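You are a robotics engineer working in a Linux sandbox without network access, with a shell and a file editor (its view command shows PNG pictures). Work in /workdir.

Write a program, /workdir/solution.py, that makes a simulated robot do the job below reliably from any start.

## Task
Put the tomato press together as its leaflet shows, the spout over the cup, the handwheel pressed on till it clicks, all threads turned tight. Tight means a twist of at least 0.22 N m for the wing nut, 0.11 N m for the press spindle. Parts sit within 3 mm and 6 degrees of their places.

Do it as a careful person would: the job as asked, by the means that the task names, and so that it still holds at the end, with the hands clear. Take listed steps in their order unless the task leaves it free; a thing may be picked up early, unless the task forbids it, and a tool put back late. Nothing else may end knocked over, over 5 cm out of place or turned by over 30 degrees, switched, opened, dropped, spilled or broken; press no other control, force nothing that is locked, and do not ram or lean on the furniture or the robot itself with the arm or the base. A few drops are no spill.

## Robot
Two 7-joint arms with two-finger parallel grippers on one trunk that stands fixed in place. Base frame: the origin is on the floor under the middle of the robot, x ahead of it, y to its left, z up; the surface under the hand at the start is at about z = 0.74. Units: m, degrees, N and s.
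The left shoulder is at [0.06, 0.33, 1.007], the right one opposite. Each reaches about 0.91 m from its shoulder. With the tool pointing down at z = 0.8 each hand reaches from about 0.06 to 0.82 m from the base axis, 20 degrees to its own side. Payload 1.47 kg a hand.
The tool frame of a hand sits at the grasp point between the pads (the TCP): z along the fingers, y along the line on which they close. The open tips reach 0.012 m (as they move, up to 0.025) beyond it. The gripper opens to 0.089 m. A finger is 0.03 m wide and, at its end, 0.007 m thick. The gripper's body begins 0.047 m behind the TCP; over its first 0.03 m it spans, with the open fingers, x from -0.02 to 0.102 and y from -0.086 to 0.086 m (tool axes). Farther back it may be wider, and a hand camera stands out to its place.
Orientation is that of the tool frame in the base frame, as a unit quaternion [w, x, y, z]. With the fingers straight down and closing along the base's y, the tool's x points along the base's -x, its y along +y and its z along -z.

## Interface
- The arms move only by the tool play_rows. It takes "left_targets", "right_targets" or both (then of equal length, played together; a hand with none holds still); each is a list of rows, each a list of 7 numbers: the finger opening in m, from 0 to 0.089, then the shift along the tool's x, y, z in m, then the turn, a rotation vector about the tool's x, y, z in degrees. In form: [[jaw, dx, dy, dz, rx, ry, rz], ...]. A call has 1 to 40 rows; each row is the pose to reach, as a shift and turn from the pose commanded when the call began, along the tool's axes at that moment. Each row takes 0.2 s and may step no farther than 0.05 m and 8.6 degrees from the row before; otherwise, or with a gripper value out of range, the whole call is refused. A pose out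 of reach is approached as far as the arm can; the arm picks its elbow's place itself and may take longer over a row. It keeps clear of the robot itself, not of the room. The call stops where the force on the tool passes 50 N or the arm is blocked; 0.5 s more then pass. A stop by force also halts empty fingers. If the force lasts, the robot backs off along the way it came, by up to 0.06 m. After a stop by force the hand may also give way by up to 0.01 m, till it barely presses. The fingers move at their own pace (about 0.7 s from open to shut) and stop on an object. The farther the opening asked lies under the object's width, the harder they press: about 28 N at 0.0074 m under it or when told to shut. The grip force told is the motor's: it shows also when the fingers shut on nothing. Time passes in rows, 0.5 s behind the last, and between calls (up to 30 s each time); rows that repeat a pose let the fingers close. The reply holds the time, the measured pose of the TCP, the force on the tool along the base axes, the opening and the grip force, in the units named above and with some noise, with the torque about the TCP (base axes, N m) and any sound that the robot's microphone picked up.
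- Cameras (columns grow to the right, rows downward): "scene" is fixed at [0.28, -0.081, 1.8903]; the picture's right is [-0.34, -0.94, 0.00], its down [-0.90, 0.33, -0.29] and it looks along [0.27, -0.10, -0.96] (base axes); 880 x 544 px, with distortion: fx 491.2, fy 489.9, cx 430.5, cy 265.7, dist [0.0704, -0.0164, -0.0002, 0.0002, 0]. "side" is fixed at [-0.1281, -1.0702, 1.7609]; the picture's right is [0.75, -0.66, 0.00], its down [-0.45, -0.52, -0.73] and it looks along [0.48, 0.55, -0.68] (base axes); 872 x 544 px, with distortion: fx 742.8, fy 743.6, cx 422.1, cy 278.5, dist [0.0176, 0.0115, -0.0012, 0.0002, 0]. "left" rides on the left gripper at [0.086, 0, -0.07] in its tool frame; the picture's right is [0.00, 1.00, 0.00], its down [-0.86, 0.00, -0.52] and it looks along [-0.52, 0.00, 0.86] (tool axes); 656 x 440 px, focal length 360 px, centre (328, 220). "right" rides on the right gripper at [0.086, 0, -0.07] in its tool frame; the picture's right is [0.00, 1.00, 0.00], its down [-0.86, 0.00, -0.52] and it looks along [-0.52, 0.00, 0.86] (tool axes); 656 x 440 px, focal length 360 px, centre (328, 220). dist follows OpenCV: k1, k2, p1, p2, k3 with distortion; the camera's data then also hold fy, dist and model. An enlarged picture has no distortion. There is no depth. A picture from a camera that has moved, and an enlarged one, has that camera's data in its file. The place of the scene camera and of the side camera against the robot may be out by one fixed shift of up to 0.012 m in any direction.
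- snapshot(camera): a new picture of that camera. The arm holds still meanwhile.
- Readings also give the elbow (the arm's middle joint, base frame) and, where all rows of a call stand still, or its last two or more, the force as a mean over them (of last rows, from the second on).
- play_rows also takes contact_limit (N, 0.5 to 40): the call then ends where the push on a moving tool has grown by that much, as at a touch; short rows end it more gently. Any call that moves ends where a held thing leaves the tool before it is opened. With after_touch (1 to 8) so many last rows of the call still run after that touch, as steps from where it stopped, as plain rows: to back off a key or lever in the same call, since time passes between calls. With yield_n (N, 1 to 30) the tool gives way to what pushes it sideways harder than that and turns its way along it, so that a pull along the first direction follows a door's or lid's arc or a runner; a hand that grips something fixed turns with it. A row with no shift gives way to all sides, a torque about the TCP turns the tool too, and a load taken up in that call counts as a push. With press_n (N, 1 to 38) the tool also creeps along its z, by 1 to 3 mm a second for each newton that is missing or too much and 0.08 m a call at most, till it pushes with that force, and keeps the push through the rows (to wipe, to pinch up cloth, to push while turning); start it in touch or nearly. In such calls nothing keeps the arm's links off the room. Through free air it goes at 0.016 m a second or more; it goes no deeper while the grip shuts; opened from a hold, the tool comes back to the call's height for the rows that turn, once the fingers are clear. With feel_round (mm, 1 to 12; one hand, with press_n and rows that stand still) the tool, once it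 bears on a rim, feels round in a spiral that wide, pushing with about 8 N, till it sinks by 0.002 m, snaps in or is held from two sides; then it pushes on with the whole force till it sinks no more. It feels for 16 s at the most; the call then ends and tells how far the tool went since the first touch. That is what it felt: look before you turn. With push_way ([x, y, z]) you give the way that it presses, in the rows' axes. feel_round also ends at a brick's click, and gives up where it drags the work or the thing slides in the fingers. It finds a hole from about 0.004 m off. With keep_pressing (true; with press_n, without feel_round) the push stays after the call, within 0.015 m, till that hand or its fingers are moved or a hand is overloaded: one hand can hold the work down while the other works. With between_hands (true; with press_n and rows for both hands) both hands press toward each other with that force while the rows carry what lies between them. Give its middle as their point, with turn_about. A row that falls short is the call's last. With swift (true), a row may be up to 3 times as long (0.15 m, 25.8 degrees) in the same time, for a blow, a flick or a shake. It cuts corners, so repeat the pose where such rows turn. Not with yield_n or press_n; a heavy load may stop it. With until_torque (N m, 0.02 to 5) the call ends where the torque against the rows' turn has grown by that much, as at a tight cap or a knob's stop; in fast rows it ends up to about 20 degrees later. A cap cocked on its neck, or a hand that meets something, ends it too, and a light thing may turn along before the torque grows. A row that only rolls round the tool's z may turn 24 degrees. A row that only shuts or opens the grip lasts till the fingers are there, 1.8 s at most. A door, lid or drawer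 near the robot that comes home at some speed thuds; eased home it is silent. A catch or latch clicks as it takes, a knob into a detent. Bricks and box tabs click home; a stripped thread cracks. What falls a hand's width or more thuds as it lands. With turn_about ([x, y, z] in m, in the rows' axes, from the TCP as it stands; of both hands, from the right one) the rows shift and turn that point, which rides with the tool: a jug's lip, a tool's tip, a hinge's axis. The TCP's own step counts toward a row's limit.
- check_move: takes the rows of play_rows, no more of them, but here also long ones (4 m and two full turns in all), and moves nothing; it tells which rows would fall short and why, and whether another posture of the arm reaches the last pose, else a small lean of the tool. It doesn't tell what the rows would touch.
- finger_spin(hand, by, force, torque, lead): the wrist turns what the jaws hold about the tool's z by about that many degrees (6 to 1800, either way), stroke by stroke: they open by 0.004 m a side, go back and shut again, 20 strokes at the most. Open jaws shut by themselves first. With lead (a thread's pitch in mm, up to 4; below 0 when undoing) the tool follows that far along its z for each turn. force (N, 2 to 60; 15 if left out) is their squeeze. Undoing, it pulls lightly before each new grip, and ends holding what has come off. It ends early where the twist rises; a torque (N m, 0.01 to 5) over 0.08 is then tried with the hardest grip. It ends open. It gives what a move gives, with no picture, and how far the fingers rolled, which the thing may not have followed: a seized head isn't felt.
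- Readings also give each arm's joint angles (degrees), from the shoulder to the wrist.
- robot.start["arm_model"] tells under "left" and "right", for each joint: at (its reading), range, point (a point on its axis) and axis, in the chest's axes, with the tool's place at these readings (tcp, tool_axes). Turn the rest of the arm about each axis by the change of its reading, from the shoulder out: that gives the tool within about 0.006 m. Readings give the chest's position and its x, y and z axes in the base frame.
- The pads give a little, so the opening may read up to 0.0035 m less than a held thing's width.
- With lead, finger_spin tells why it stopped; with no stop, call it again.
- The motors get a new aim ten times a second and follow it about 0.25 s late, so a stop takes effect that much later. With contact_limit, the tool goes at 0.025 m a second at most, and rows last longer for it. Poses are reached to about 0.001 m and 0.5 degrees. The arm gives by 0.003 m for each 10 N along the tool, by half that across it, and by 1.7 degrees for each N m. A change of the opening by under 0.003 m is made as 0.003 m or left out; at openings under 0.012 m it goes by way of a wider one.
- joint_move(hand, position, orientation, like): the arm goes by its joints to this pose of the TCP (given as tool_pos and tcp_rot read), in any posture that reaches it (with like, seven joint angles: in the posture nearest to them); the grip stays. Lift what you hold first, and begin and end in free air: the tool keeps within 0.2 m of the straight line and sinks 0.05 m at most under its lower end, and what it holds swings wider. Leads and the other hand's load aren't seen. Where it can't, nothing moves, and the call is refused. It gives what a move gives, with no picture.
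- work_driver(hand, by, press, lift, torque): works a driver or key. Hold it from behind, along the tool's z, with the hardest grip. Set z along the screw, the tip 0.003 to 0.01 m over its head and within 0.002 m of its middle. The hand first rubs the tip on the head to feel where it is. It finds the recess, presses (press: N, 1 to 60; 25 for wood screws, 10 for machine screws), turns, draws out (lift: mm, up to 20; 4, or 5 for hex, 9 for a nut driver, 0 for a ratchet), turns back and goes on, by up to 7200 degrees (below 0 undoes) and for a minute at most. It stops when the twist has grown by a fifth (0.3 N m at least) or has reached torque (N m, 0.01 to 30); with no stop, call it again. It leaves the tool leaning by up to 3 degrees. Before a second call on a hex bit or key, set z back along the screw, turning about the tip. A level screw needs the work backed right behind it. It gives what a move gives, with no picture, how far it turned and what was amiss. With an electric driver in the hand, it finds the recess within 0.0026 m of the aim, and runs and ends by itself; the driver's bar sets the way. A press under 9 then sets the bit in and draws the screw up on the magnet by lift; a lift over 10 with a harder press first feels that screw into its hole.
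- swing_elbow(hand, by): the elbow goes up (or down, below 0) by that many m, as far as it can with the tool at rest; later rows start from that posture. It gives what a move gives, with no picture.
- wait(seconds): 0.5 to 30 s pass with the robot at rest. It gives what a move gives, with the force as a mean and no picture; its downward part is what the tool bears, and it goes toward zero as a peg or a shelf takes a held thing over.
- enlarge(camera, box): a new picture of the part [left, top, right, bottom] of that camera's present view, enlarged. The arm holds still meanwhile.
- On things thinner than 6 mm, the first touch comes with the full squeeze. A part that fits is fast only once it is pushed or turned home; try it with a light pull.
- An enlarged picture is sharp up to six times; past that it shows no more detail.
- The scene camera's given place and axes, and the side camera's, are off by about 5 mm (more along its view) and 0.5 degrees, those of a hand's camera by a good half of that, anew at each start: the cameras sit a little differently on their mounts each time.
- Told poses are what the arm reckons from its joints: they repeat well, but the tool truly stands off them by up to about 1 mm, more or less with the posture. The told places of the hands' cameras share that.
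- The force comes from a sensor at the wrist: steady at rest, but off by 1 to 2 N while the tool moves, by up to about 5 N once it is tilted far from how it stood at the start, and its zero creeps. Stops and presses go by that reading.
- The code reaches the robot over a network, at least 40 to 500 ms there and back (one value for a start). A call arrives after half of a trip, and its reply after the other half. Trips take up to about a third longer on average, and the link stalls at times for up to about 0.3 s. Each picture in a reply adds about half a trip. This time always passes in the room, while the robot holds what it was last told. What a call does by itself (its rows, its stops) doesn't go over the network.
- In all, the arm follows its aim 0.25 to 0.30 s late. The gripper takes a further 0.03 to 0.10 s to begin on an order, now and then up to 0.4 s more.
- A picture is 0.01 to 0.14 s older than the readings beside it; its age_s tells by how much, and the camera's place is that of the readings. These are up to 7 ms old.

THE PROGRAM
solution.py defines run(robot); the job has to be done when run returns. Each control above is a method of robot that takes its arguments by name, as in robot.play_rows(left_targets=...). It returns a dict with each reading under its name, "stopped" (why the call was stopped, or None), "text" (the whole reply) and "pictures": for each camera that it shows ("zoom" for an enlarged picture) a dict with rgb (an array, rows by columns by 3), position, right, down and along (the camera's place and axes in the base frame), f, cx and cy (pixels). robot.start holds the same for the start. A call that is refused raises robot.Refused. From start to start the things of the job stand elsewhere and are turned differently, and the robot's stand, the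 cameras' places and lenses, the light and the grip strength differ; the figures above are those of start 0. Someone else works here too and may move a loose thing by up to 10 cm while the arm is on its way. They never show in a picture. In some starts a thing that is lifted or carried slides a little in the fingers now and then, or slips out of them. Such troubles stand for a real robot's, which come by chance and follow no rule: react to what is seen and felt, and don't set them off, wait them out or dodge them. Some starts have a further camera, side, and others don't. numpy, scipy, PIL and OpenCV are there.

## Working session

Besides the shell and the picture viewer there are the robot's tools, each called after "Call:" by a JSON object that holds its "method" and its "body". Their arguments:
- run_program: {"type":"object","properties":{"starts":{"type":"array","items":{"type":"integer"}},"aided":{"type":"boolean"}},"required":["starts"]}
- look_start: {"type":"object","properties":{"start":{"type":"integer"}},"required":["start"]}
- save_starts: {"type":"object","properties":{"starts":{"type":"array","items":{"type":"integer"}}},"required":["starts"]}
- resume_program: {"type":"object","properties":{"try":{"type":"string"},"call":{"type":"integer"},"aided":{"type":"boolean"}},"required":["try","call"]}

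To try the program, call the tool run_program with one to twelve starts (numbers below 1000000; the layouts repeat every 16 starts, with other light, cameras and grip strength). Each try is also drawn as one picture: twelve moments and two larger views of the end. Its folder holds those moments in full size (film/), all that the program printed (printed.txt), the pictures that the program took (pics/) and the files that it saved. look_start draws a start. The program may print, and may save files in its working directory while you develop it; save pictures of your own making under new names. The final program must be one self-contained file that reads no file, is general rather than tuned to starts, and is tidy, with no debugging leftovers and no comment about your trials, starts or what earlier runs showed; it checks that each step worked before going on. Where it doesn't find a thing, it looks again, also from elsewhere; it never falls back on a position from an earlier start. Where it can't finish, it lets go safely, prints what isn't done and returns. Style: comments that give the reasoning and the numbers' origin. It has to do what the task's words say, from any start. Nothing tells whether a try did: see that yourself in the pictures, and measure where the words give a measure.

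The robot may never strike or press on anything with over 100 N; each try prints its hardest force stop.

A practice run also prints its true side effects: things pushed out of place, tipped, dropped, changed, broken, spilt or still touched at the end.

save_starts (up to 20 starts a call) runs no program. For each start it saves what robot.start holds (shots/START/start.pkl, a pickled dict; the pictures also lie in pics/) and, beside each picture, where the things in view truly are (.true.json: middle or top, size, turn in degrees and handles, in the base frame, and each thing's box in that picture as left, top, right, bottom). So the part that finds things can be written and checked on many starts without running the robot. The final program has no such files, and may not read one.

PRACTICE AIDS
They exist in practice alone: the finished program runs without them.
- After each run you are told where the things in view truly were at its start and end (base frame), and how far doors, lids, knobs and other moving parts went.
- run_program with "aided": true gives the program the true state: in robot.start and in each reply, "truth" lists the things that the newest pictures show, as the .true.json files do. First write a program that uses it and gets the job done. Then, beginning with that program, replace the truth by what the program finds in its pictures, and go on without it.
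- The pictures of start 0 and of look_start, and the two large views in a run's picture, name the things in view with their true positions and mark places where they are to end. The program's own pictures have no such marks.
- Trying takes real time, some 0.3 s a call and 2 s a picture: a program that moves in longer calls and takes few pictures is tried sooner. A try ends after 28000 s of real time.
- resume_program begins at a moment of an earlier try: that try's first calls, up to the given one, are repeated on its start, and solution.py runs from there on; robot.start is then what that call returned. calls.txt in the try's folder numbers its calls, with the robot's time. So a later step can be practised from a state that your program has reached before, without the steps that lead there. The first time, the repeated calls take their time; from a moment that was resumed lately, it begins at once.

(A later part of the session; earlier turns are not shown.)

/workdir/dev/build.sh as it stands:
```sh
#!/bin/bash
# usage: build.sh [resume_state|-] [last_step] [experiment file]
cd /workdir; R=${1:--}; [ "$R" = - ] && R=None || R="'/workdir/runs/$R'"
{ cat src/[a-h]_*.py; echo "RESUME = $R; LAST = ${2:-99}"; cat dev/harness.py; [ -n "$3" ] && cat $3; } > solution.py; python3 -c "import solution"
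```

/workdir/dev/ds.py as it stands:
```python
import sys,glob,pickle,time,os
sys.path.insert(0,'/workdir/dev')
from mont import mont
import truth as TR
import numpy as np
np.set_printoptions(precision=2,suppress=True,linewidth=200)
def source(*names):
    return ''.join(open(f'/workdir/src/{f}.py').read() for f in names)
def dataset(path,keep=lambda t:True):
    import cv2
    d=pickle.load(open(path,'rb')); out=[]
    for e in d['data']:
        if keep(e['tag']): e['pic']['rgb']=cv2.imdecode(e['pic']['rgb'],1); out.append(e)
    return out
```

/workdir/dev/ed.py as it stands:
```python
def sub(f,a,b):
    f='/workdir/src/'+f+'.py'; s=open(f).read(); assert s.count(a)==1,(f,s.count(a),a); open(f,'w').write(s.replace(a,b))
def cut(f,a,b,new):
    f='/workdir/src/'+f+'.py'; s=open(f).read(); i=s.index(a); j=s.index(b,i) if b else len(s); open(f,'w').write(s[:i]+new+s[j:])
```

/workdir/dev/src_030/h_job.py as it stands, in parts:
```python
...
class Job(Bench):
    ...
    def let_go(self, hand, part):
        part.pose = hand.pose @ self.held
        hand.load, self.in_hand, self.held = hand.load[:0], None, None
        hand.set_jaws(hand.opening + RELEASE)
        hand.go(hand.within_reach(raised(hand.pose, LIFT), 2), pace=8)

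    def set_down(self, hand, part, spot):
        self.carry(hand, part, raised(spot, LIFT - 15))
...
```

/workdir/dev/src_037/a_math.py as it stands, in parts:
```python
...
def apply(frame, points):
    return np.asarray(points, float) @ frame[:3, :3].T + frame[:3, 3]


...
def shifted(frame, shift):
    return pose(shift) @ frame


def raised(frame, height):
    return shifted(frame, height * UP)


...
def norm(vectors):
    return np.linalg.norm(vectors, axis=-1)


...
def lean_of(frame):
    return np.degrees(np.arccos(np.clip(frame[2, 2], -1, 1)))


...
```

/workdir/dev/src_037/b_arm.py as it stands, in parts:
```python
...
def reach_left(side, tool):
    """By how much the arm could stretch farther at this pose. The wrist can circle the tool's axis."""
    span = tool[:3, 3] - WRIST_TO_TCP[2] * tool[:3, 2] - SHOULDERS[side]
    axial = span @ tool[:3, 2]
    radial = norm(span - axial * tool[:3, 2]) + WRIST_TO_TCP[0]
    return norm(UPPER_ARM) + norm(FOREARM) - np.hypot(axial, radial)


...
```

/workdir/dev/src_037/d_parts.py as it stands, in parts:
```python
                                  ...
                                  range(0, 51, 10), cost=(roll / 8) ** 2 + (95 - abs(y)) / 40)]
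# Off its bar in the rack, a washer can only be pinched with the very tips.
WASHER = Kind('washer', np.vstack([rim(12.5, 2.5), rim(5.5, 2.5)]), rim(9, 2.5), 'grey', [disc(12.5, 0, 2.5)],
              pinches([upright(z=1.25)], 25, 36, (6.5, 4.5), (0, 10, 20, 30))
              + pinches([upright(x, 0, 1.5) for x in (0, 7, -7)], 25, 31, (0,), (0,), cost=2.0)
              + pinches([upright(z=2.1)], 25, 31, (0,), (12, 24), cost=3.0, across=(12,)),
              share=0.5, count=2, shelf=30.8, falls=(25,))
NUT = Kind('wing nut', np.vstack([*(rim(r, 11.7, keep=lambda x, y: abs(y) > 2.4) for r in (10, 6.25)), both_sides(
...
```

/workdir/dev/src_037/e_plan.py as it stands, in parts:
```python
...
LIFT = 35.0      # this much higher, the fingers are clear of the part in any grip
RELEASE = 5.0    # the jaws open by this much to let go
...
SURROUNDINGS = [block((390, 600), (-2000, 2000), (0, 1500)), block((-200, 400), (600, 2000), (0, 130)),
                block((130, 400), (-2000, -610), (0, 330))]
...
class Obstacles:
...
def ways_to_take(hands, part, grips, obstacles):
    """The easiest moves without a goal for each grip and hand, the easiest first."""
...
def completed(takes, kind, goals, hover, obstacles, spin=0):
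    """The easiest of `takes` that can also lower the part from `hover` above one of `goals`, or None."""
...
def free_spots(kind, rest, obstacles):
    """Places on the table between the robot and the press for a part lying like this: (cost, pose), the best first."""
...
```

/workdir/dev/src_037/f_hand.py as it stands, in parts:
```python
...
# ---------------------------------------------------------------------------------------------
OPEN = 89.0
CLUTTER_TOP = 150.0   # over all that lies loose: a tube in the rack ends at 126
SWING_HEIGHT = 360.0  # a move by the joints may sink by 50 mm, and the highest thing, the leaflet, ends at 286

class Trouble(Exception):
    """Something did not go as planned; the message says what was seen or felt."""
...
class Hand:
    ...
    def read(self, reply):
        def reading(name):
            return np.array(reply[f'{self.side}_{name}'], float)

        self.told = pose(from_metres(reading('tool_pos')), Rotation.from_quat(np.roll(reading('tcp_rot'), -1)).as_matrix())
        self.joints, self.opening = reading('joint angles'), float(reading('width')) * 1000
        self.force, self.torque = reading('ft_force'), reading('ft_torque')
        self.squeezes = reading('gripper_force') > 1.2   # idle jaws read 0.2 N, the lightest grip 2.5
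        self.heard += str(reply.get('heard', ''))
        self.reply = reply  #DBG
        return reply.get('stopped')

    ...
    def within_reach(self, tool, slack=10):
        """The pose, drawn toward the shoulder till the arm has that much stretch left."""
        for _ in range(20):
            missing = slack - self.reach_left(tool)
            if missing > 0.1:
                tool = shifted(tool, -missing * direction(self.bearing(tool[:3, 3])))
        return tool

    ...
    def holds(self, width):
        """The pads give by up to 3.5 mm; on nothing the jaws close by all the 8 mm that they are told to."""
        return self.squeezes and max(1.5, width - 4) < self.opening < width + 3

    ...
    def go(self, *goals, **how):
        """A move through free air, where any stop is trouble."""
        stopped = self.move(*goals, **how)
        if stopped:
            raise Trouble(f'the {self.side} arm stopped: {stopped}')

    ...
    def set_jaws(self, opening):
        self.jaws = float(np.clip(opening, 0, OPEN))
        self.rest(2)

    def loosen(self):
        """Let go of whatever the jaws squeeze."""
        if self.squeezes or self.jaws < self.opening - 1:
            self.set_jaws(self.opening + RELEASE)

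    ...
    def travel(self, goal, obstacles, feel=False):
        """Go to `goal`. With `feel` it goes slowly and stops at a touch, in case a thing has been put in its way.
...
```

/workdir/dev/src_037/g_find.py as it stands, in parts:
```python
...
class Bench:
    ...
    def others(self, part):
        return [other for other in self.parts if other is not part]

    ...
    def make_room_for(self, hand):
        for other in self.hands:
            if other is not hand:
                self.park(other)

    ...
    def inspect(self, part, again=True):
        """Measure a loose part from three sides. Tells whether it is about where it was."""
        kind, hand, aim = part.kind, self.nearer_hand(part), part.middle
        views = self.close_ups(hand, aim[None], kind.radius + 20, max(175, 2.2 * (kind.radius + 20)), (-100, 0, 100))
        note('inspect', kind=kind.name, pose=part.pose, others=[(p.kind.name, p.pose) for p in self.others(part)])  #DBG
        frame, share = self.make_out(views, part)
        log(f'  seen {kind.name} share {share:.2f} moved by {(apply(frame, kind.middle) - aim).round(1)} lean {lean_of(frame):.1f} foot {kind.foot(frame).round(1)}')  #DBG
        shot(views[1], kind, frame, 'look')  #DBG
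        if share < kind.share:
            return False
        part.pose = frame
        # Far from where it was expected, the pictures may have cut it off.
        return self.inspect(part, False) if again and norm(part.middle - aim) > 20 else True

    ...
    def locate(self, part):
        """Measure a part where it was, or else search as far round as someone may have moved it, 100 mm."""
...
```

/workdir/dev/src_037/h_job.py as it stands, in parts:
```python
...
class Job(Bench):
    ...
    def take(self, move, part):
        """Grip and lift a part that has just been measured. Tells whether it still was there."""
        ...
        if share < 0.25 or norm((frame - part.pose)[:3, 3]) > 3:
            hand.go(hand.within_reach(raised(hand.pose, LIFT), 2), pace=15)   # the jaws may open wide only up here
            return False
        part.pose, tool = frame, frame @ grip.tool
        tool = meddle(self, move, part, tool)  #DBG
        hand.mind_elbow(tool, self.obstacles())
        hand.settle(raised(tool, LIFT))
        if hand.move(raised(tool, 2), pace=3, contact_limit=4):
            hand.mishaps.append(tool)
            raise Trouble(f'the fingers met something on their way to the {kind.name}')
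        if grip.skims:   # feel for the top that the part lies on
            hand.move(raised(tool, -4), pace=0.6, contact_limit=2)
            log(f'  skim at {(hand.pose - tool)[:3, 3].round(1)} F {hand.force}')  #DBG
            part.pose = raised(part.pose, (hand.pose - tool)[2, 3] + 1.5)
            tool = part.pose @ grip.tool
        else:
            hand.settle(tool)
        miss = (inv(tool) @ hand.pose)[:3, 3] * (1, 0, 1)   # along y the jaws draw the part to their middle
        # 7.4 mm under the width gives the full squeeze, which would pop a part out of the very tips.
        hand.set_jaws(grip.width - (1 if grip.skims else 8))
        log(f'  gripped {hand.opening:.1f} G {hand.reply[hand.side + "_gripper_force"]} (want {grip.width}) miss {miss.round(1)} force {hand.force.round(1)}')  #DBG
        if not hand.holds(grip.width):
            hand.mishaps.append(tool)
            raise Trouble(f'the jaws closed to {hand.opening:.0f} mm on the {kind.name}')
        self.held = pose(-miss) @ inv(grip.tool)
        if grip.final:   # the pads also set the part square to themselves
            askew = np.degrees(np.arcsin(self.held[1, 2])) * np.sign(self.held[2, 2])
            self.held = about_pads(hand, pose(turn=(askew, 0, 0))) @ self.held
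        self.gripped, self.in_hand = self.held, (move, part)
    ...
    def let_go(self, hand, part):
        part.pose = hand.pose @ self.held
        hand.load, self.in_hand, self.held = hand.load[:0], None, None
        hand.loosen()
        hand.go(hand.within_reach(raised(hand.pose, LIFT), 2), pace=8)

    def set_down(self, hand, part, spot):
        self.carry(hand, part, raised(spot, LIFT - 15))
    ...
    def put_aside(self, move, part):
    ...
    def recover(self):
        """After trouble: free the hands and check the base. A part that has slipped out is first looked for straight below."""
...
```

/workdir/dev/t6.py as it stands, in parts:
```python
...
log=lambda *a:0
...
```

```bash
cd /workdir/dev; cat > p.py <<'E'
from ed import *
sub('d_parts', """# Off its bar in the rack, a washer can only be pinched with the very tips.""",
 """# Off its bar in the rack, a washer can only be pinched with the very tips. That holds poorly, so it comes last.""")
sub('d_parts', "25, 31, (0,), (0,), cost=2.0)", "25, 31, (0,), (0,), cost=7.0)")
sub('d_parts', "(12, 24), cost=3.0, across=(12,)),\n              share=0.5,", "(12, 24), cost=9.0, across=(12,)),\n              share=0.58,")
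sub('f_hand', """        self.squeezes = reading('gripper_force') > 1.2   # idle jaws read 0.2 N, the lightest grip 2.5
""", """        self.squeeze = float(reading('gripper_force'))
""")
sub('f_hand', "return self.squeezes and max(1.5", "return self.squeeze > IDLE_SQUEEZE and max(1.5")
sub('f_hand', "if self.squeezes or self.jaws", "if self.squeeze > IDLE_SQUEEZE or self.jaws")
sub('f_hand', "OPEN = 89.0\n", "OPEN = 89.0\nIDLE_SQUEEZE = 1.0    # jaws that press on nothing read up to 0.5 N\n")
sub('f_hand', """    def loosen(self):
""", """    def nip(self, width):
        \"\"\"Close on a part at the very finger tips, where the full squeeze would pop it out. Between 1 and 2 mm
        under its width the squeeze rises from next to nothing to 18 N. So fine a change is only made from farther open.\"\"\"
        gap = self.jaws
        for under in (1, 1.2, 1.4, 1.7, 2):
            self.set_jaws(gap)
            self.set_jaws(width - under)
            log(f'   nip {under} opening {self.opening:.1f} G {self.squeeze}')  #DBG
            if self.squeeze > 2.5 * IDLE_SQUEEZE:
                return

    def loosen(self):
""")
sub('h_job', """        # 7.4 mm under the width gives the full squeeze, which would pop a part out of the very tips.
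        hand.set_jaws(grip.width - (1 if grip.skims else 8))
""", """        if grip.skims:
            hand.nip(grip.width)
        else:
            hand.set_jaws(grip.width - 8)   # 7.4 mm under the width gives the full squeeze
""")
sub('h_job', """            hand.mishaps.append(tool)
            raise Trouble(f'the jaws closed to {hand.opening:.0f} mm on the {kind.name}')
        self.held =""", """            hand.mishaps.append(tool)
            opening = hand.opening
            hand.set_jaws(grip.gap)
            raise Trouble(f'the jaws closed to {opening:.0f} mm on the {kind.name}')
        self.held =""")
sub('h_job', """        hand.loosen()
        hand.go(hand.within_reach(raised(hand.pose, LIFT), 2), pace=8)

    def set_down""", """        hand.set_jaws(hand.opening + RELEASE)
        hand.go(hand.within_reach(raised(hand.pose, LIFT), 2), pace=8)

    def set_down""")
sub('g_find', """        if share < kind.share:
            return False
""", """        # A wing nut's ring looks much like a washer, but no two loose things have the same middle.
        middle = apply(frame, kind.middle)
        if share < kind.share or any(norm((other.middle - middle)[:2]) < 6 for other in self.others(part) if not other.mounted):
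            return False
""")
E
python3 p.py; cat > x12.py <<'E'
# washer: from the rack onto the table, then picked with the tips by either hand
def experiment(job, robot, st):
    log('idle', [h.squeeze for h in job.hands])
    part = next(p for p in job.parts if p.kind is WASHER)
    job.locate(part)
    obstacles = Obstacles(job.others(part), SURROUNDINGS)
    takes = ways_to_take(job.hands, part, WASHER.grips, obstacles)
    for _, spot in free_spots(WASHER, np.eye(4), obstacles):
        if min(h.reach_left(spot @ WASHER.grips[0].tool) for h in job.hands) > 40 and (move := completed(takes, WASHER, [raised(spot, 6)], LIFT, obstacles)): break
    move.goal = raised(move.goal, -6); job.make_room_for(move.hand)
    log('first', move.hand.side, move.grip.skims, move.goal[:3, 3])
    job.take(move, part); job.put_aside(move, part)
    for side, tilt in ((1, 0), (1, 0), (1, 12), (1, 24), (0, 0), (0, 0), (0, 12), (0, 24)):
        hand = job.hands[side]
        try:
            if not job.locate(part): log('LOST'); return
            grips = [g for g in WASHER.grips if g.skims and abs(180 - lean_of(g.tool) - tilt) < 1]
            takes = ways_to_take([hand], part, grips, Obstacles(job.others(part), SURROUNDINGS))
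            log('VAR', hand.side, tilt, len(takes))
            if not takes: continue
            move = takes[0]; job.make_room_for(hand)
            if not job.take(move, part): continue
            a = hand.pose
            hand.travel(hand.within_reach(shifted(a, (0, 150 * hand.sign, 200))), job.obstacles(part))
            log('  carried', hand.opening, hand.squeeze)
            job.set_down(hand, part, move.start)
            log('  OK')
        except Trouble as e:
            log('  FAIL', e); job.recover()
E
cd ..; dev/build.sh - 99 dev/x12.py; python3 dev/t6.py wash 12 14 1
```

```text
12: wash:l2.9/t9 wash:l2.8/t9(4s)
14: wash:l2.5/t0(4s) wash:r2.8/t9
1: wash:r4.1/t19 wash:r1.7/t0
```

Call:
{"method": "run_program", "body": {"starts": [124,126,116,113]}}

```text
start 124: the program ran to its end; ended at 1111 s after 474 calls; force stops 0; side effects: none; picture: runs/038_start124/film.png
truly, at the start (base frame, m): juice cup middle [0.448, 0.254, 0.77], turned -74.0 degrees; seed sieve middle [0.493, 0.364, 0.75], turned -4.0 degrees; juice pan middle [0.71, 0.369, 0.751], turned -89.0 degrees; drain tray middle [0.524, 0.546, 0.749], turned -16.0 degrees; press basket middle [0.57, -0.085, 0.776], turned -90.0 degrees; pressing plate middle [0.707, -0.083, 0.781], turned -85.0 degrees; thrust pad middle [0.572, -0.294, 0.751], turned -58.0 degrees; spacer tube middle [0.622, -0.219, 0.814], turned -113.0 degrees; washer middle [0.557, -0.192, 0.772], turned -113.0 degrees; spacer tube middle [0.674, -0.242, 0.814], turned -113.0 degrees; washer middle [0.536, -0.241, 0.772], turned -113.0 degrees; crossbeam middle [0.794, 0.055, 0.748], turned -90.0 degrees; wing nut middle [0.758, -0.227, 0.751], turned 151.0 degrees; wing nut middle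 [0.794, -0.302, 0.751], turned 145.0 degrees; press spindle middle [0.475, -0.009, 0.753], turned 37.0 degrees; handwheel middle [0.86, -0.182, 0.754], turned -169.0 degrees
truly, at the end (base frame, m): juice cup middle [0.448, 0.254, 0.77], turned -74.0 degrees; seed sieve middle [0.493, 0.364, 0.75], turned -4.0 degrees; juice pan middle [0.71, 0.369, 0.751], turned -89.0 degrees; drain tray middle [0.524, 0.546, 0.749], turned -16.0 degrees; press basket middle [0.57, -0.085, 0.776], turned -90.0 degrees; pressing plate middle [0.707, -0.083, 0.781], turned -85.0 degrees; thrust pad middle [0.572, -0.294, 0.751], turned -58.0 degrees; spacer tube middle [0.622, -0.219, 0.814], turned -113.0 degrees; washer middle [0.557, -0.192, 0.772], turned -113.0 degrees; spacer tube middle [0.674, -0.242, 0.814], turned -113.0 degrees; washer middle [0.445, 0.108, 0.741], turned -42.0 degrees; crossbeam middle [0.794, 0.055, 0.748], turned -90.0 degrees; wing nut middle [0.758, -0.227, 0.751], turned 151.0 degrees; wing nut middle [0.794, -0.302, 0.751], turned 145.0 degrees; press spindle middle [0.475, -0.009, 0.753], turned 37.0 degrees; handwheel middle [0.86, -0.182, 0.754], turned -169.0 degrees

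start 126: the program ran to its end; ended at 1063 s after 494 calls; force stops 1, the hardest at 50 N; side effects: none; picture: runs/038_start126/film.png
truly, at the start (base frame, m): juice cup middle [0.425, 0.226, 0.77], turned -174.0 degrees; seed sieve middle [0.464, 0.104, 0.75], turned 114.0 degrees; juice pan middle [0.69, 0.499, 0.751], turned 64.0 degrees; drain tray middle [0.442, 0.378, 0.749], turned 167.0 degrees; press basket middle [0.574, -0.08, 0.776], turned -96.0 degrees; pressing plate middle [0.829, -0.099, 0.781], turned 176.0 degrees; thrust pad middle [0.482, -0.106, 0.749], turned 104.0 degrees; spacer tube middle [0.628, -0.184, 0.814], turned -86.0 degrees; washer middle [0.558, -0.189, 0.772], turned -86.0 degrees; spacer tube middle [0.685, -0.18, 0.814], turned -86.0 degrees; washer middle [0.562, -0.243, 0.772], turned -86.0 degrees; crossbeam middle [0.789, 0.173, 0.748], turned -88.0 degrees; wing nut middle [0.758, -0.343, 0.751], turned -169.0 degrees; wing nut middle [0.658, -0.32, 0.751], turned -98.0 degrees; press spindle middle [0.588, -0.375, 0.753], turned -98.0 degrees; handwheel middle [0.819, -0.226, 0.754], turned 158.0 degrees
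truly, at the end (base frame, m): juice cup middle [0.425, 0.226, 0.77], turned -174.0 degrees; seed sieve middle [0.464, 0.104, 0.75], turned 114.0 degrees; juice pan middle [0.69, 0.499, 0.751], turned 64.0 degrees; drain tray middle [0.442, 0.378, 0.749], turned 167.0 degrees; press basket middle [0.574, -0.08, 0.776], turned -96.0 degrees; pressing plate middle [0.829, -0.099, 0.781], turned 176.0 degrees; thrust pad middle [0.482, -0.106, 0.749], turned 104.0 degrees; spacer tube middle [0.628, -0.187, 0.814], turned -88.0 degrees; washer middle [0.389, 0.024, 0.741], turned -17.0 degrees; spacer tube middle [0.685, -0.184, 0.814], turned -87.0 degrees; washer middle [0.56, -0.244, 0.772], turned -87.0 degrees; crossbeam middle [0.789, 0.173, 0.748], turned -88.0 degrees; wing nut middle [0.758, -0.343, 0.751], turned -169.0 degrees; wing nut middle [0.658, -0.32, 0.751], turned -98.0 degrees; press spindle middle [0.588, -0.375, 0.753], turned -98.0 degrees; handwheel middle [0.819, -0.226, 0.754], turned 158.0 degrees

start 116: the program ran to its end; ended at 1133 s after 473 calls; force stops 0; side effects: none; picture: runs/038_start116/film.png
truly, at the start (base frame, m): juice cup middle [0.423, -0.065, 0.77], turned 63.0 degrees; seed sieve middle [0.363, 0.07, 0.75], turned -51.0 degrees; juice pan middle [0.648, 0.053, 0.751], turned -81.0 degrees; drain tray middle [0.623, 0.253, 0.749], turned -174.0 degrees; press basket middle [0.369, -0.254, 0.776], turned -165.0 degrees; pressing plate middle [0.669, -0.42, 0.781], turned -93.0 degrees; thrust pad middle [0.547, -0.448, 0.749], turned 166.0 degrees; spacer tube middle [0.606, -0.531, 0.814], turned -91.0 degrees; washer middle [0.536, -0.53, 0.772], turned -91.0 degrees; spacer tube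 middle [0.663, -0.532, 0.814], turned -91.0 degrees; washer middle [0.535, -0.584, 0.772], turned -91.0 degrees; crossbeam middle [0.731, -0.24, 0.748], turned -102.0 degrees; wing nut middle [0.311, -0.557, 0.751], turned 59.0 degrees; wing nut middle [0.755, -0.503, 0.751], turned 21.0 degrees; press spindle middle [0.36, -0.493, 0.753], turned 149.0 degrees; handwheel middle [0.899, -0.367, 0.754], turned 125.0 degrees
truly, at the end (base frame, m): juice cup middle [0.423, -0.065, 0.77], turned 63.0 degrees; seed sieve middle [0.363, 0.07, 0.75], turned -51.0 degrees; juice pan middle [0.648, 0.053, 0.751], turned -81.0 degrees; drain tray middle [0.623, 0.253, 0.749], turned -174.0 degrees; press basket middle [0.369, -0.254, 0.776], turned -165.0 degrees; pressing plate middle [0.669, -0.42, 0.781], turned -93.0 degrees; thrust pad middle [0.547, -0.448, 0.749], turned 166.0 degrees; spacer tube middle [0.604, -0.54, 0.814], turned -100.0 degrees; washer middle [0.33, -0.114, 0.741], turned -35.0 degrees; spacer tube middle [0.66, -0.548, 0.814], turned -101.0 degrees; washer middle [0.526, -0.583, 0.772], turned -99.0 degrees; crossbeam middle [0.731, -0.24, 0.748], turned -102.0 degrees; wing nut middle [0.311, -0.557, 0.751], turned 59.0 degrees; wing nut middle [0.755, -0.503, 0.751], turned 21.0 degrees; press spindle middle [0.36, -0.493, 0.753], turned 149.0 degrees; handwheel middle [0.899, -0.367, 0.754], turned 125.0 degrees

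start 113: the program ran to its end; ended at 1098 s after 519 calls; force stops 0; side effects: none; picture: runs/038_start113/film.png
truly, at the start (base frame, m): juice cup middle [0.408, 0.094, 0.77], turned -50.0 degrees; seed sieve middle [0.513, 0.343, 0.75], turned -124.0 degrees; juice pan middle [0.669, 0.264, 0.751], turned -89.0 degrees; drain tray middle [0.709, 0.49, 0.749], turned 25.0 degrees; press basket middle [0.564, -0.186, 0.776], turned 10.0 degrees; pressing plate middle [0.697, -0.19, 0.781], turned -80.0 degrees; thrust pad middle [0.712, -0.423, 0.749], turned -118.0 degrees; spacer tube middle [0.662, -0.294, 0.814], turned -93.0 degrees; washer middle [0.592, -0.291, 0.772], turned -93.0 degrees; spacer tube middle [0.719, -0.298, 0.814], turned -93.0 degrees; washer middle [0.589, -0.345, 0.772], turned -93.0 degrees; crossbeam middle [0.759, 0.005, 0.748], turned 91.0 degrees; wing nut middle [0.444, -0.26, 0.751], turned 19.0 degrees; wing nut middle [0.912, -0.193, 0.751], turned -151.0 degrees; press spindle middle [0.583, -0.455, 0.753], turned -79.0 degrees; handwheel middle [0.814, -0.199, 0.754], turned -91.0 degrees
truly, at the end (base frame, m): juice cup middle [0.408, 0.094, 0.77], turned -50.0 degrees; seed sieve middle [0.513, 0.343, 0.75], turned -124.0 degrees; juice pan middle [0.669, 0.264, 0.751], turned -89.0 degrees; drain tray middle [0.709, 0.49, 0.749], turned 25.0 degrees; press basket middle [0.564, -0.186, 0.776], turned 10.0 degrees; pressing plate middle [0.697, -0.19, 0.781], turned -80.0 degrees; thrust pad middle [0.712, -0.423, 0.749], turned -118.0 degrees; spacer tube middle [0.661, -0.298, 0.814], turned -96.0 degrees; washer middle [0.592, -0.106, 0.741], turned 126.0 degrees; spacer tube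 middle [0.718, -0.303, 0.814], turned -95.0 degrees; washer middle [0.586, -0.344, 0.772], turned -96.0 degrees; crossbeam middle [0.759, 0.005, 0.748], turned 91.0 degrees; wing nut middle [0.444, -0.26, 0.751], turned 19.0 degrees; wing nut middle [0.912, -0.193, 0.751], turned -151.0 degrees; press spindle middle [0.583, -0.455, 0.753], turned -79.0 degrees; handwheel middle [0.814, -0.199, 0.754], turned -91.0 degrees
```

```bash
cd /workdir; for s in 126 116; do echo == $s; awk '/idle/{f=1} f' runs/038_start$s/log.txt | grep -v -E 'travel|start |score|unwind|low look|base share' | sed 's/  */ /g' | cut -c1-130; done
```

```text
== 126
[100] idle [0.1, 0.1]
[112] seen washer share 0.95 moved by [0.1 0. 0. ] lean 0.0 foot [-112.4 -304.5 30.8]
[112] first right False [-290. -90. 0.]
[125] gripped 24.5 G 16.8 (want 25) miss [-0.2 -0. 0.2] force [ 0. 1.1 -0.1]
[128] held slide -0.2 width 24.5 F [-0.1 0.2 -0.3]
[131] held slide -0.3 width 24.1 F [ 0.1 -0.1 0. ]
[135] set down at 3.6
[149] seen washer share 0.94 moved by [ 0.2 -1.1 0. ] lean 0.0 foot [-289.8 -91.1 0. ]
[149] VAR right 0 3
[161] skim at [ 0.2 0.1 -1.6] F [ 0. -0.1 0.3]
[163] nip 1 opening 24.5 G 0.0
[165] nip 1.2 opening 24.1 G 2.6
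[165] gripped 24.1 G 2.6 (want 25) miss [0.2 0. 1.5] force [-0.1 -0.1 -0.4]
[168] held slide 0.2 width 24.1 F [ 0. -0.2 -0.2]
[169] carried 24.1 2.5
[172] held slide 0.2 width 24.1 F [-0.2 0.1 -0.4]
[176] set down at 0.0
[178] OK
[190] seen washer share 0.93 moved by [-0.4 -1.5 -0. ] lean 0.0 foot [-290.2 -92.6 -0. ]
[190] VAR right 0 3
[202] skim at [-0. 0.1 -1.9] F [-0.1 -0.1 0.1]
[204] nip 1 opening 24.1 G 0.0
[206] nip 1.2 opening 23.4 G 0.0
[208] nip 1.4 opening 23.4 G 0.1
[210] nip 1.7 opening 23.4 G 2.6
[210] gripped 23.4 G 2.6 (want 25) miss [ 0.1 -0. 1.5] force [-0.3 -0.2 0.2]
[213] held slide -0.0 width 23.4 F [-0.1 0.1 -0.1]
[214] carried 23.4 1.8
[217] held slide -0.0 width 23.4 F [-0.2 0.1 0. ]
[219] set down at 0.1
[221] OK
[235] seen washer share 0.90 moved by [-0.3 -1.5 0. ] lean 0.0 foot [-290.5 -94.1 0. ]
[235] VAR right 12 1
[247] skim at [-0.3 -0.4 -2. ] F [0.6 0. 0. ]
[249] nip 1 opening 24.5 G 1.3
[251] nip 1.2 opening 24.5 G 1.1
[253] nip 1.4 opening 23.4 G 1.0
[255] nip 1.7 opening 24.1 G 1.0
[257] nip 2 opening 24.1 G 1.7
[257] gripped 24.1 G 1.7 (want 25) miss [-0.5 0. 1.4] force [-0.2 0. 1.3]
[260] held slide 3.2 width 24.1 F [-0.1 -0.3 -0.4]
[260] FAIL the washer has slid too far in the fingers to be carried
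[266] held slide 3.4 width 24.1 F [ 0.1 -0.2 -0.4]
[270] set down at -3.3
[296] seen washer share 0.93 moved by [ 1.7 -1.9 0. ] lean 0.0 foot [-288.8 -95.9 0. ]
[296] VAR right 24 1
[308] skim at [ 0.4 0.1 -1.3] F [0.4 0. 0.5]
[310] nip 1 opening 24.1 G 0.5
[312] nip 1.2 opening 24.1 G 0.1
[314] nip 1.4 opening 24.1 G 0.0
[316] nip 1.7 opening 24.1 G 2.3
[318] nip 2 opening 24.1 G 3.2
[318] gripped 24.1 G 3.2 (want 25) miss [-0.3 -0. 1.5] force [ 0.3 0. -0.2]
[321] held slide 0.9 width 24.1 F [ 0.3 -0.2 -0.4]
[322] carried 24.1 2.4
[325] held slide 0.9 width 24.1 F [ 0.6 -0.2 -0.5]
[329] set down at 0.7
[331] OK
[346] seen washer share 0.94 moved by [-0.1 -1.6 -0. ] lean 0.0 foot [-288.9 -97.5 -0. ]
[346] VAR left 0 3
[355] skim at [-0.3 -0.6 -1.8] F [ 0.2 -0.3 0.8]
[357] nip 1 opening 24.8 G 2.7
[357] gripped 24.8 G 2.7 (want 25) miss [0.2 0. 1.5] force [ 0.1 -0.4 1.2]
[360] held slide -0.2 width 24.8 F [ 0.1 -0.4 0.6]
[361] carried 24.8 2.2
[364] held slide -0.2 width 24.8 F [ 0.5 -0.6 0.5]
[368] set down at -0.3
[370] OK
[379] seen washer share 0.94 moved by [ 0.5 -0.1 -0. ] lean 0.0 foot [-288.4 -97.6 -0. ]
[379] VAR left 0 3
[388] skim at [ 0.1 0.1 -2. ] F [ 0.4 -0.5 1.2]
[390] nip 1 opening 24.8 G 2.4
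[392] STOP stopped in row 2 (left hand): the force on the tool passed its limit at 50 N (the readings are from after the stop); th
[392] nip 1.2 opening 16.4 G 2.2
[394] nip 1.4 opening 24.1 G 0.2
[396] nip 1.7 opening 22.7 G 0.3
[398] nip 2 opening 22.7 G 0.1
[398] gripped 22.7 G 0.1 (want 25) miss [ 0. -0. 1.5] force [ 0. -1. 2.7]
[399] FAIL the jaws closed to 23 mm on the washer
[424] seen washer share 0.95 moved by [4.4 6.1 0.5] lean 0.0 foot [-283.8 -91.8 0. ]
[424] VAR left 12 1
[433] skim at [ 0. 0. -1.8] F [-0.1 -0.3 0.1]
[435] nip 1 opening 24.1 G 0.6
[437] nip 1.2 opening 24.1 G 0.7
[439] nip 1.4 opening 23.4 G 0.5
[441] nip 1.7 opening 24.1 G 1.4
[443] nip 2 opening 24.1 G 2.7
[443] gripped 24.1 G 2.7 (want 25) miss [-0.3 -0. 1.5] force [ 0. -0.5 1.7]
[446] held slide 2.9 width 24.1 F [-0.1 -0.3 0.3]
[447] carried 24.1 2.5
[450] held slide 3.1 width 24.1 F [ 0.2 -0.4 0.4]
[452] set down at -2.8
[454] OK
[464] seen washer share 0.95 moved by [ 1.9 0.8 -0. ] lean 0.0 foot [-281.9 -91. -0. ]
[464] VAR left 24 1
[473] skim at [-0.6 0.1 -1.2] F [-0.1 -0.2 0.5]
[475] nip 1 opening 23.4 G 0.3
[477] nip 1.2 opening 23.4 G 0.2
[479] nip 1.4 opening 23.4 G 0.0
[481] nip 1.7 opening 23.4 G 2.1
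[483] nip 2 opening 23.4 G 3.0
[483] gripped 23.4 G 3.0 (want 25) miss [-1.1 -0. 1.2] force [0.3 0.1 0.7]
[486] held slide 0.5 width 23.4 F [-0.1 0.2 0.3]
[487] carried 23.4 2.6
[490] held slide 0.5 width 23.4 F [0. 0.4 0.3]
[492] set down at 0.4
[494] OK
[494] END real 759.58 cpu 48.33
== 116
[99] idle [0.0, 0.1]
[109] seen washer share 0.97 moved by [-0. 0.4 0. ] lean 0.0 foot [ -84.4 -294.6 30.8]
[109] first right False [-290. 120. 0.]
[121] gripped 24.4 G 22.0 (want 25) miss [ 0. -0. 0.9] force [0.1 1.8 0. ]
[124] held slide -1.1 width 24.4 F [-0.2 0.1 -0.3]
[128] held slide -0.7 width 24.4 F [-0.4 0.1 -0.2]
[132] set down at 4.4
[145] seen washer share 0.96 moved by [-0.6 -0.9 -0. ] lean 0.0 foot [-290.6 119.1 -0. ]
[145] VAR right 0 3
[154] skim at [-0.3 -0.2 -1.7] F [-0.3 0. -0.2]
[156] nip 1 opening 24.9 G 2.2
[158] nip 1.2 opening 24.9 G 2.6
[158] gripped 24.9 G 2.6 (want 25) miss [-0.3 -0. 1.5] force [-0.2 -0.3 0. ]
[161] held slide -0.0 width 24.9 F [-0.5 -0.1 -0.2]
[162] carried 24.9 2.9
[165] held slide -0.0 width 24.9 F [-0.3 -0.2 -0.1]
[169] set down at 0.3
[171] OK
[180] seen washer share 0.95 moved by [ 0.2 -0.5 -0. ] lean 0.0 foot [-290.4 118.6 -0. ]
[180] VAR right 0 3
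[188] skim at [-0.1 -0.3 -1.8] F [-0.2 0.1 -0.1]
[190] nip 1 opening 24.4 G 2.2
[192] nip 1.2 opening 24.4 G 2.0
[194] nip 1.4 opening 24.4 G 2.9
[194] gripped 24.4 G 2.9 (want 25) miss [-0.3 0. 1.5] force [-0.2 -0.1 -0.2]
[197] held slide -0.1 width 24.4 F [-0.3 -0.1 -0.2]
[198] carried 24.4 2.9
[201] held slide -0.1 width 24.4 F [-0.3 0. -0.3]
[205] set down at 0.2
[207] OK
[216] seen washer share 0.96 moved by [-0.2 0.1 0. ] lean 0.0 foot [-290.6 118.6 0. ]
[216] VAR right 12 1
[226] skim at [ 0.4 0.2 -1.7] F [-0.5 0.1 0.5]
[228] nip 1 opening 24.9 G 0.6
[230] nip 1.2 opening 24.0 G 1.1
[232] nip 1.4 opening 24.0 G 0.0
[234] nip 1.7 opening 24.0 G 2.5
[236] nip 2 opening 24.0 G 3.1
[236] gripped 24.0 G 3.1 (want 25) miss [-0.1 -0. 1.5] force [-0.8 -0.1 1.1]
[239] held slide 5.3 width 24.0 F [-0.4 0. -0.7]
[239] FAIL the washer has slid too far in the fingers to be carried
[245] held slide 5.5 width 24.0 F [ 0. 0.1 -0.8]
[248] set down at -3.5
[272] seen washer share 0.95 moved by [ 2.1 -1.1 -0. ] lean 0.0 foot [-288.5 117.5 -0. ]
[272] VAR right 24 1
[281] skim at [ 0.2 -0.4 -1.1] F [-0.6 0.4 0.5]
[283] nip 1 opening 24.4 G 0.0
[285] nip 1.2 opening 24.0 G 0.9
[287] nip 1.4 opening 24.0 G 0.3
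[289] nip 1.7 opening 24.0 G 2.1
[291] nip 2 opening 24.0 G 2.5
[291] gripped 24.0 G 2.5 (want 25) miss [-1. 0. 1.2] force [-0.8 0.4 0.3]
[294] held slide 0.6 width 24.0 F [-0.7 0.6 0.1]
[295] carried 24.0 2.4
[298] held slide 0.7 width 24.0 F [-0.7 0.4 0.2]
[300] set down at 1.0
[302] OK
[312] seen washer share 0.95 moved by [-0.1 0.5 -0. ] lean 0.0 foot [-288.6 118. -0. ]
[312] VAR left 0 3
[324] skim at [ 0.1 -0.3 -2. ] F [0.1 0.7 0. ]
[326] nip 1 opening 24.9 G 3.0
[326] gripped 24.9 G 3.0 (want 25) miss [0.3 0. 1.5] force [0.3 0.6 0.5]
[329] held slide -0.3 width 24.9 F [ 0.1 0.3 -0.5]
[330] carried 24.9 2.5
[333] held slide -0.3 width 24.9 F [ 0. 0.5 -0.5]
[335] set down at -0.4
[337] OK
[351] seen washer share 0.96 moved by [-0.4 0.7 0. ] lean 0.0 foot [-289. 118.8 -0. ]
[351] VAR left 0 3
[363] skim at [-0.6 0.1 -1.9] F [-0.4 0.7 0.4]
[365] nip 1 opening 24.9 G 4.2
[365] gripped 24.9 G 4.2 (want 25) miss [-0.4 0. 1.5] force [0. 0.3 0.4]
[368] held slide -0.5 width 24.9 F [ 0. 0.2 -0.4]
[369] carried 24.9 4.5
[372] held slide -0.5 width 24.9 F [-0.2 0.4 -0.2]
[376] set down at -0.6
[378] OK
[392] seen washer share 0.96 moved by [-0.5 1.1 -0. ] lean 0.0 foot [-289.5 119.9 -0. ]
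[392] VAR left 12 1
[404] skim at [ 0.1 0.8 -2. ] F [-0.5 0.5 -0.1]
[406] nip 1 opening 24.4 G 0.1
[408] nip 1.2 opening 23.5 G 0.8
[410] nip 1.4 opening 23.5 G 0.0
[412] nip 1.7 opening 23.5 G 2.3
[414] nip 2 opening 23.5 G 2.3
[414] gripped 23.5 G 2.3 (want 25) miss [-0.3 -0. 1.5] force [-0.5 0.5 -0.4]
[417] held slide -0.3 width 23.5 F [-0.7 0.4 -0.6]
[418] carried 23.5 3.2
[421] held slide -0.3 width 23.5 F [-0.5 0.6 -0.5]
[424] set down at -0.2
[426] OK
[440] seen washer share 0.95 moved by [-0.4 0.4 0. ] lean 0.0 foot [-289.8 120.3 -0. ]
[440] VAR left 24 1
[452] skim at [ 0. -0.4 -1.6] F [-1. 1.1 0. ]
[454] nip 1 opening 23.5 G 0.6
[456] nip 1.2 opening 23.5 G 0.4
[458] nip 1.4 opening 23.5 G 0.1
[460] nip 1.7 opening 23.5 G 2.7
[460] gripped 23.5 G 2.7 (want 25) miss [-0.6 0. 1.4] force [-0.9 1.3 -0.2]
[463] held slide 0.2 width 23.5 F [-0.8 1.2 -0.2]
[464] carried 23.5 2.3
[467] held slide 0.2 width 23.5 F [-0.8 1.4 -0.3]
[471] set down at 0.2
[473] OK
[473] END real 819.25 cpu 47.13
```

```bash
cd /workdir; for s in 124 113; do echo == $s; awk '/idle/{f=1} f' runs/038_start$s/log.txt | grep -E 'idle|first|VAR|nip|FAIL|OK|STOP|LOST|carried' | sed 's/  */ /g; s/^\[[0-9]*\]//' | cut -c1-70 | tr '\n' ';' | sed 's/; VAR/\nVAR/g'; echo; done
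```

```text
== 124
 idle [0.1, 0.1]; first right False [-230. 0. 0.]
VAR right 0 3; nip 1 opening 24.8 G 2.5; STOP stopped in row 2 (right hand): the held thing left the tool; the; FAIL the part slipped out of the right hand
VAR right 0 3; nip 1 opening 24.5 G 0.6; nip 1.2 opening 24.5 G 2.4; nip 1.4 opening 24.5 G 3.2; carried 24.5 3.0; OK
VAR right 12 1; nip 1 opening 24.5 G 0.2; nip 1.2 opening 24.0 G 1.6; nip 1.4 opening 24.0 G 1.1; nip 1.7 opening 24.0 G 2.4; nip 2 opening 24.0 G 2.4; carried 24.0 2.4; OK
VAR right 24 1; nip 1 opening 23.5 G 0.2; nip 1.2 opening 24.0 G 0.8; nip 1.4 opening 24.0 G 0.0; nip 1.7 opening 23.5 G 1.4; nip 2 opening 23.5 G 2.9; carried 23.5 2.8; OK
VAR left 0 3; nip 1 opening 24.8 G 2.7; carried 24.8 2.3; OK
VAR left 0 3; nip 1 opening 24.8 G 1.8; nip 1.2 opening 24.8 G 2.7; carried 24.8 2.8; OK
VAR left 12 1; nip 1 opening 24.8 G 2.4; nip 1.2 opening 24.5 G 1.9; nip 1.4 opening 24.0 G 1.7; nip 1.7 opening 23.5 G 1.7; nip 2 opening 23.5 G 1.8; FAIL the washer is no longer in the fingers
VAR left 24 1; nip 1 opening 24.0 G 0.2; nip 1.2 opening 24.0 G 0.1; nip 1.4 opening 24.0 G 0.1; nip 1.7 opening 23.5 G 1.5; nip 2 opening 23.5 G 2.7; carried 23.5 2.9; OK;
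== 113
 idle [0.1, 0.2]; first right False [-230. -30. 0.]
VAR right 0 3; nip 1 opening 24.3 G 1.3; nip 1.2 opening 24.3 G 2.3; nip 1.4 opening 24.3 G 2.7; carried 24.3 2.4; OK
VAR right 0 3; nip 1 opening 24.0 G 0.5; nip 1.2 opening 24.0 G 0.1; nip 1.4 opening 24.0 G 2.5; nip 1.7 opening 24.0 G 2.8; carried 24.0 2.6; OK
VAR right 12 1; nip 1 opening 24.0 G 1.3; nip 1.2 opening 24.0 G 0.7; nip 1.4 opening 24.0 G 0.5; nip 1.7 opening 23.7 G 1.1; nip 2 opening 24.0 G 2.8; FAIL the washer has slid too far in the fingers to be carried
VAR right 24 1; nip 1 opening 24.0 G 0.3; nip 1.2 opening 24.0 G 0.4; nip 1.4 opening 24.0 G 0.0; nip 1.7 opening 24.0 G 2.5; nip 2 opening 24.0 G 3.0; carried 24.0 1.9; OK
VAR left 0 3; STOP stopped in row 2 (left hand): the held thing left the tool; the ; FAIL the part slipped out of the left hand
VAR left 0 3; nip 1 opening 24.9 G 1.1; STOP stopped in row 2 (left hand): the held thing left the tool; the ; FAIL the part slipped out of the left hand
VAR left 12 1; nip 1 opening 24.9 G 2.0; nip 1.2 opening 24.9 G 2.0; STOP stopped in row 2 (left hand): the held thing left the tool; the ; FAIL the part slipped out of the left hand
VAR left 24 1; nip 1 opening 24.0 G 0.4; nip 1.2 opening 24.0 G 0.0; nip 1.4 opening 24.0 G 0.1; nip 1.7 opening 23.7 G 1.2; nip 2 opening 22.8 G 1.1; FAIL the washer is no longer in the fingers;
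```

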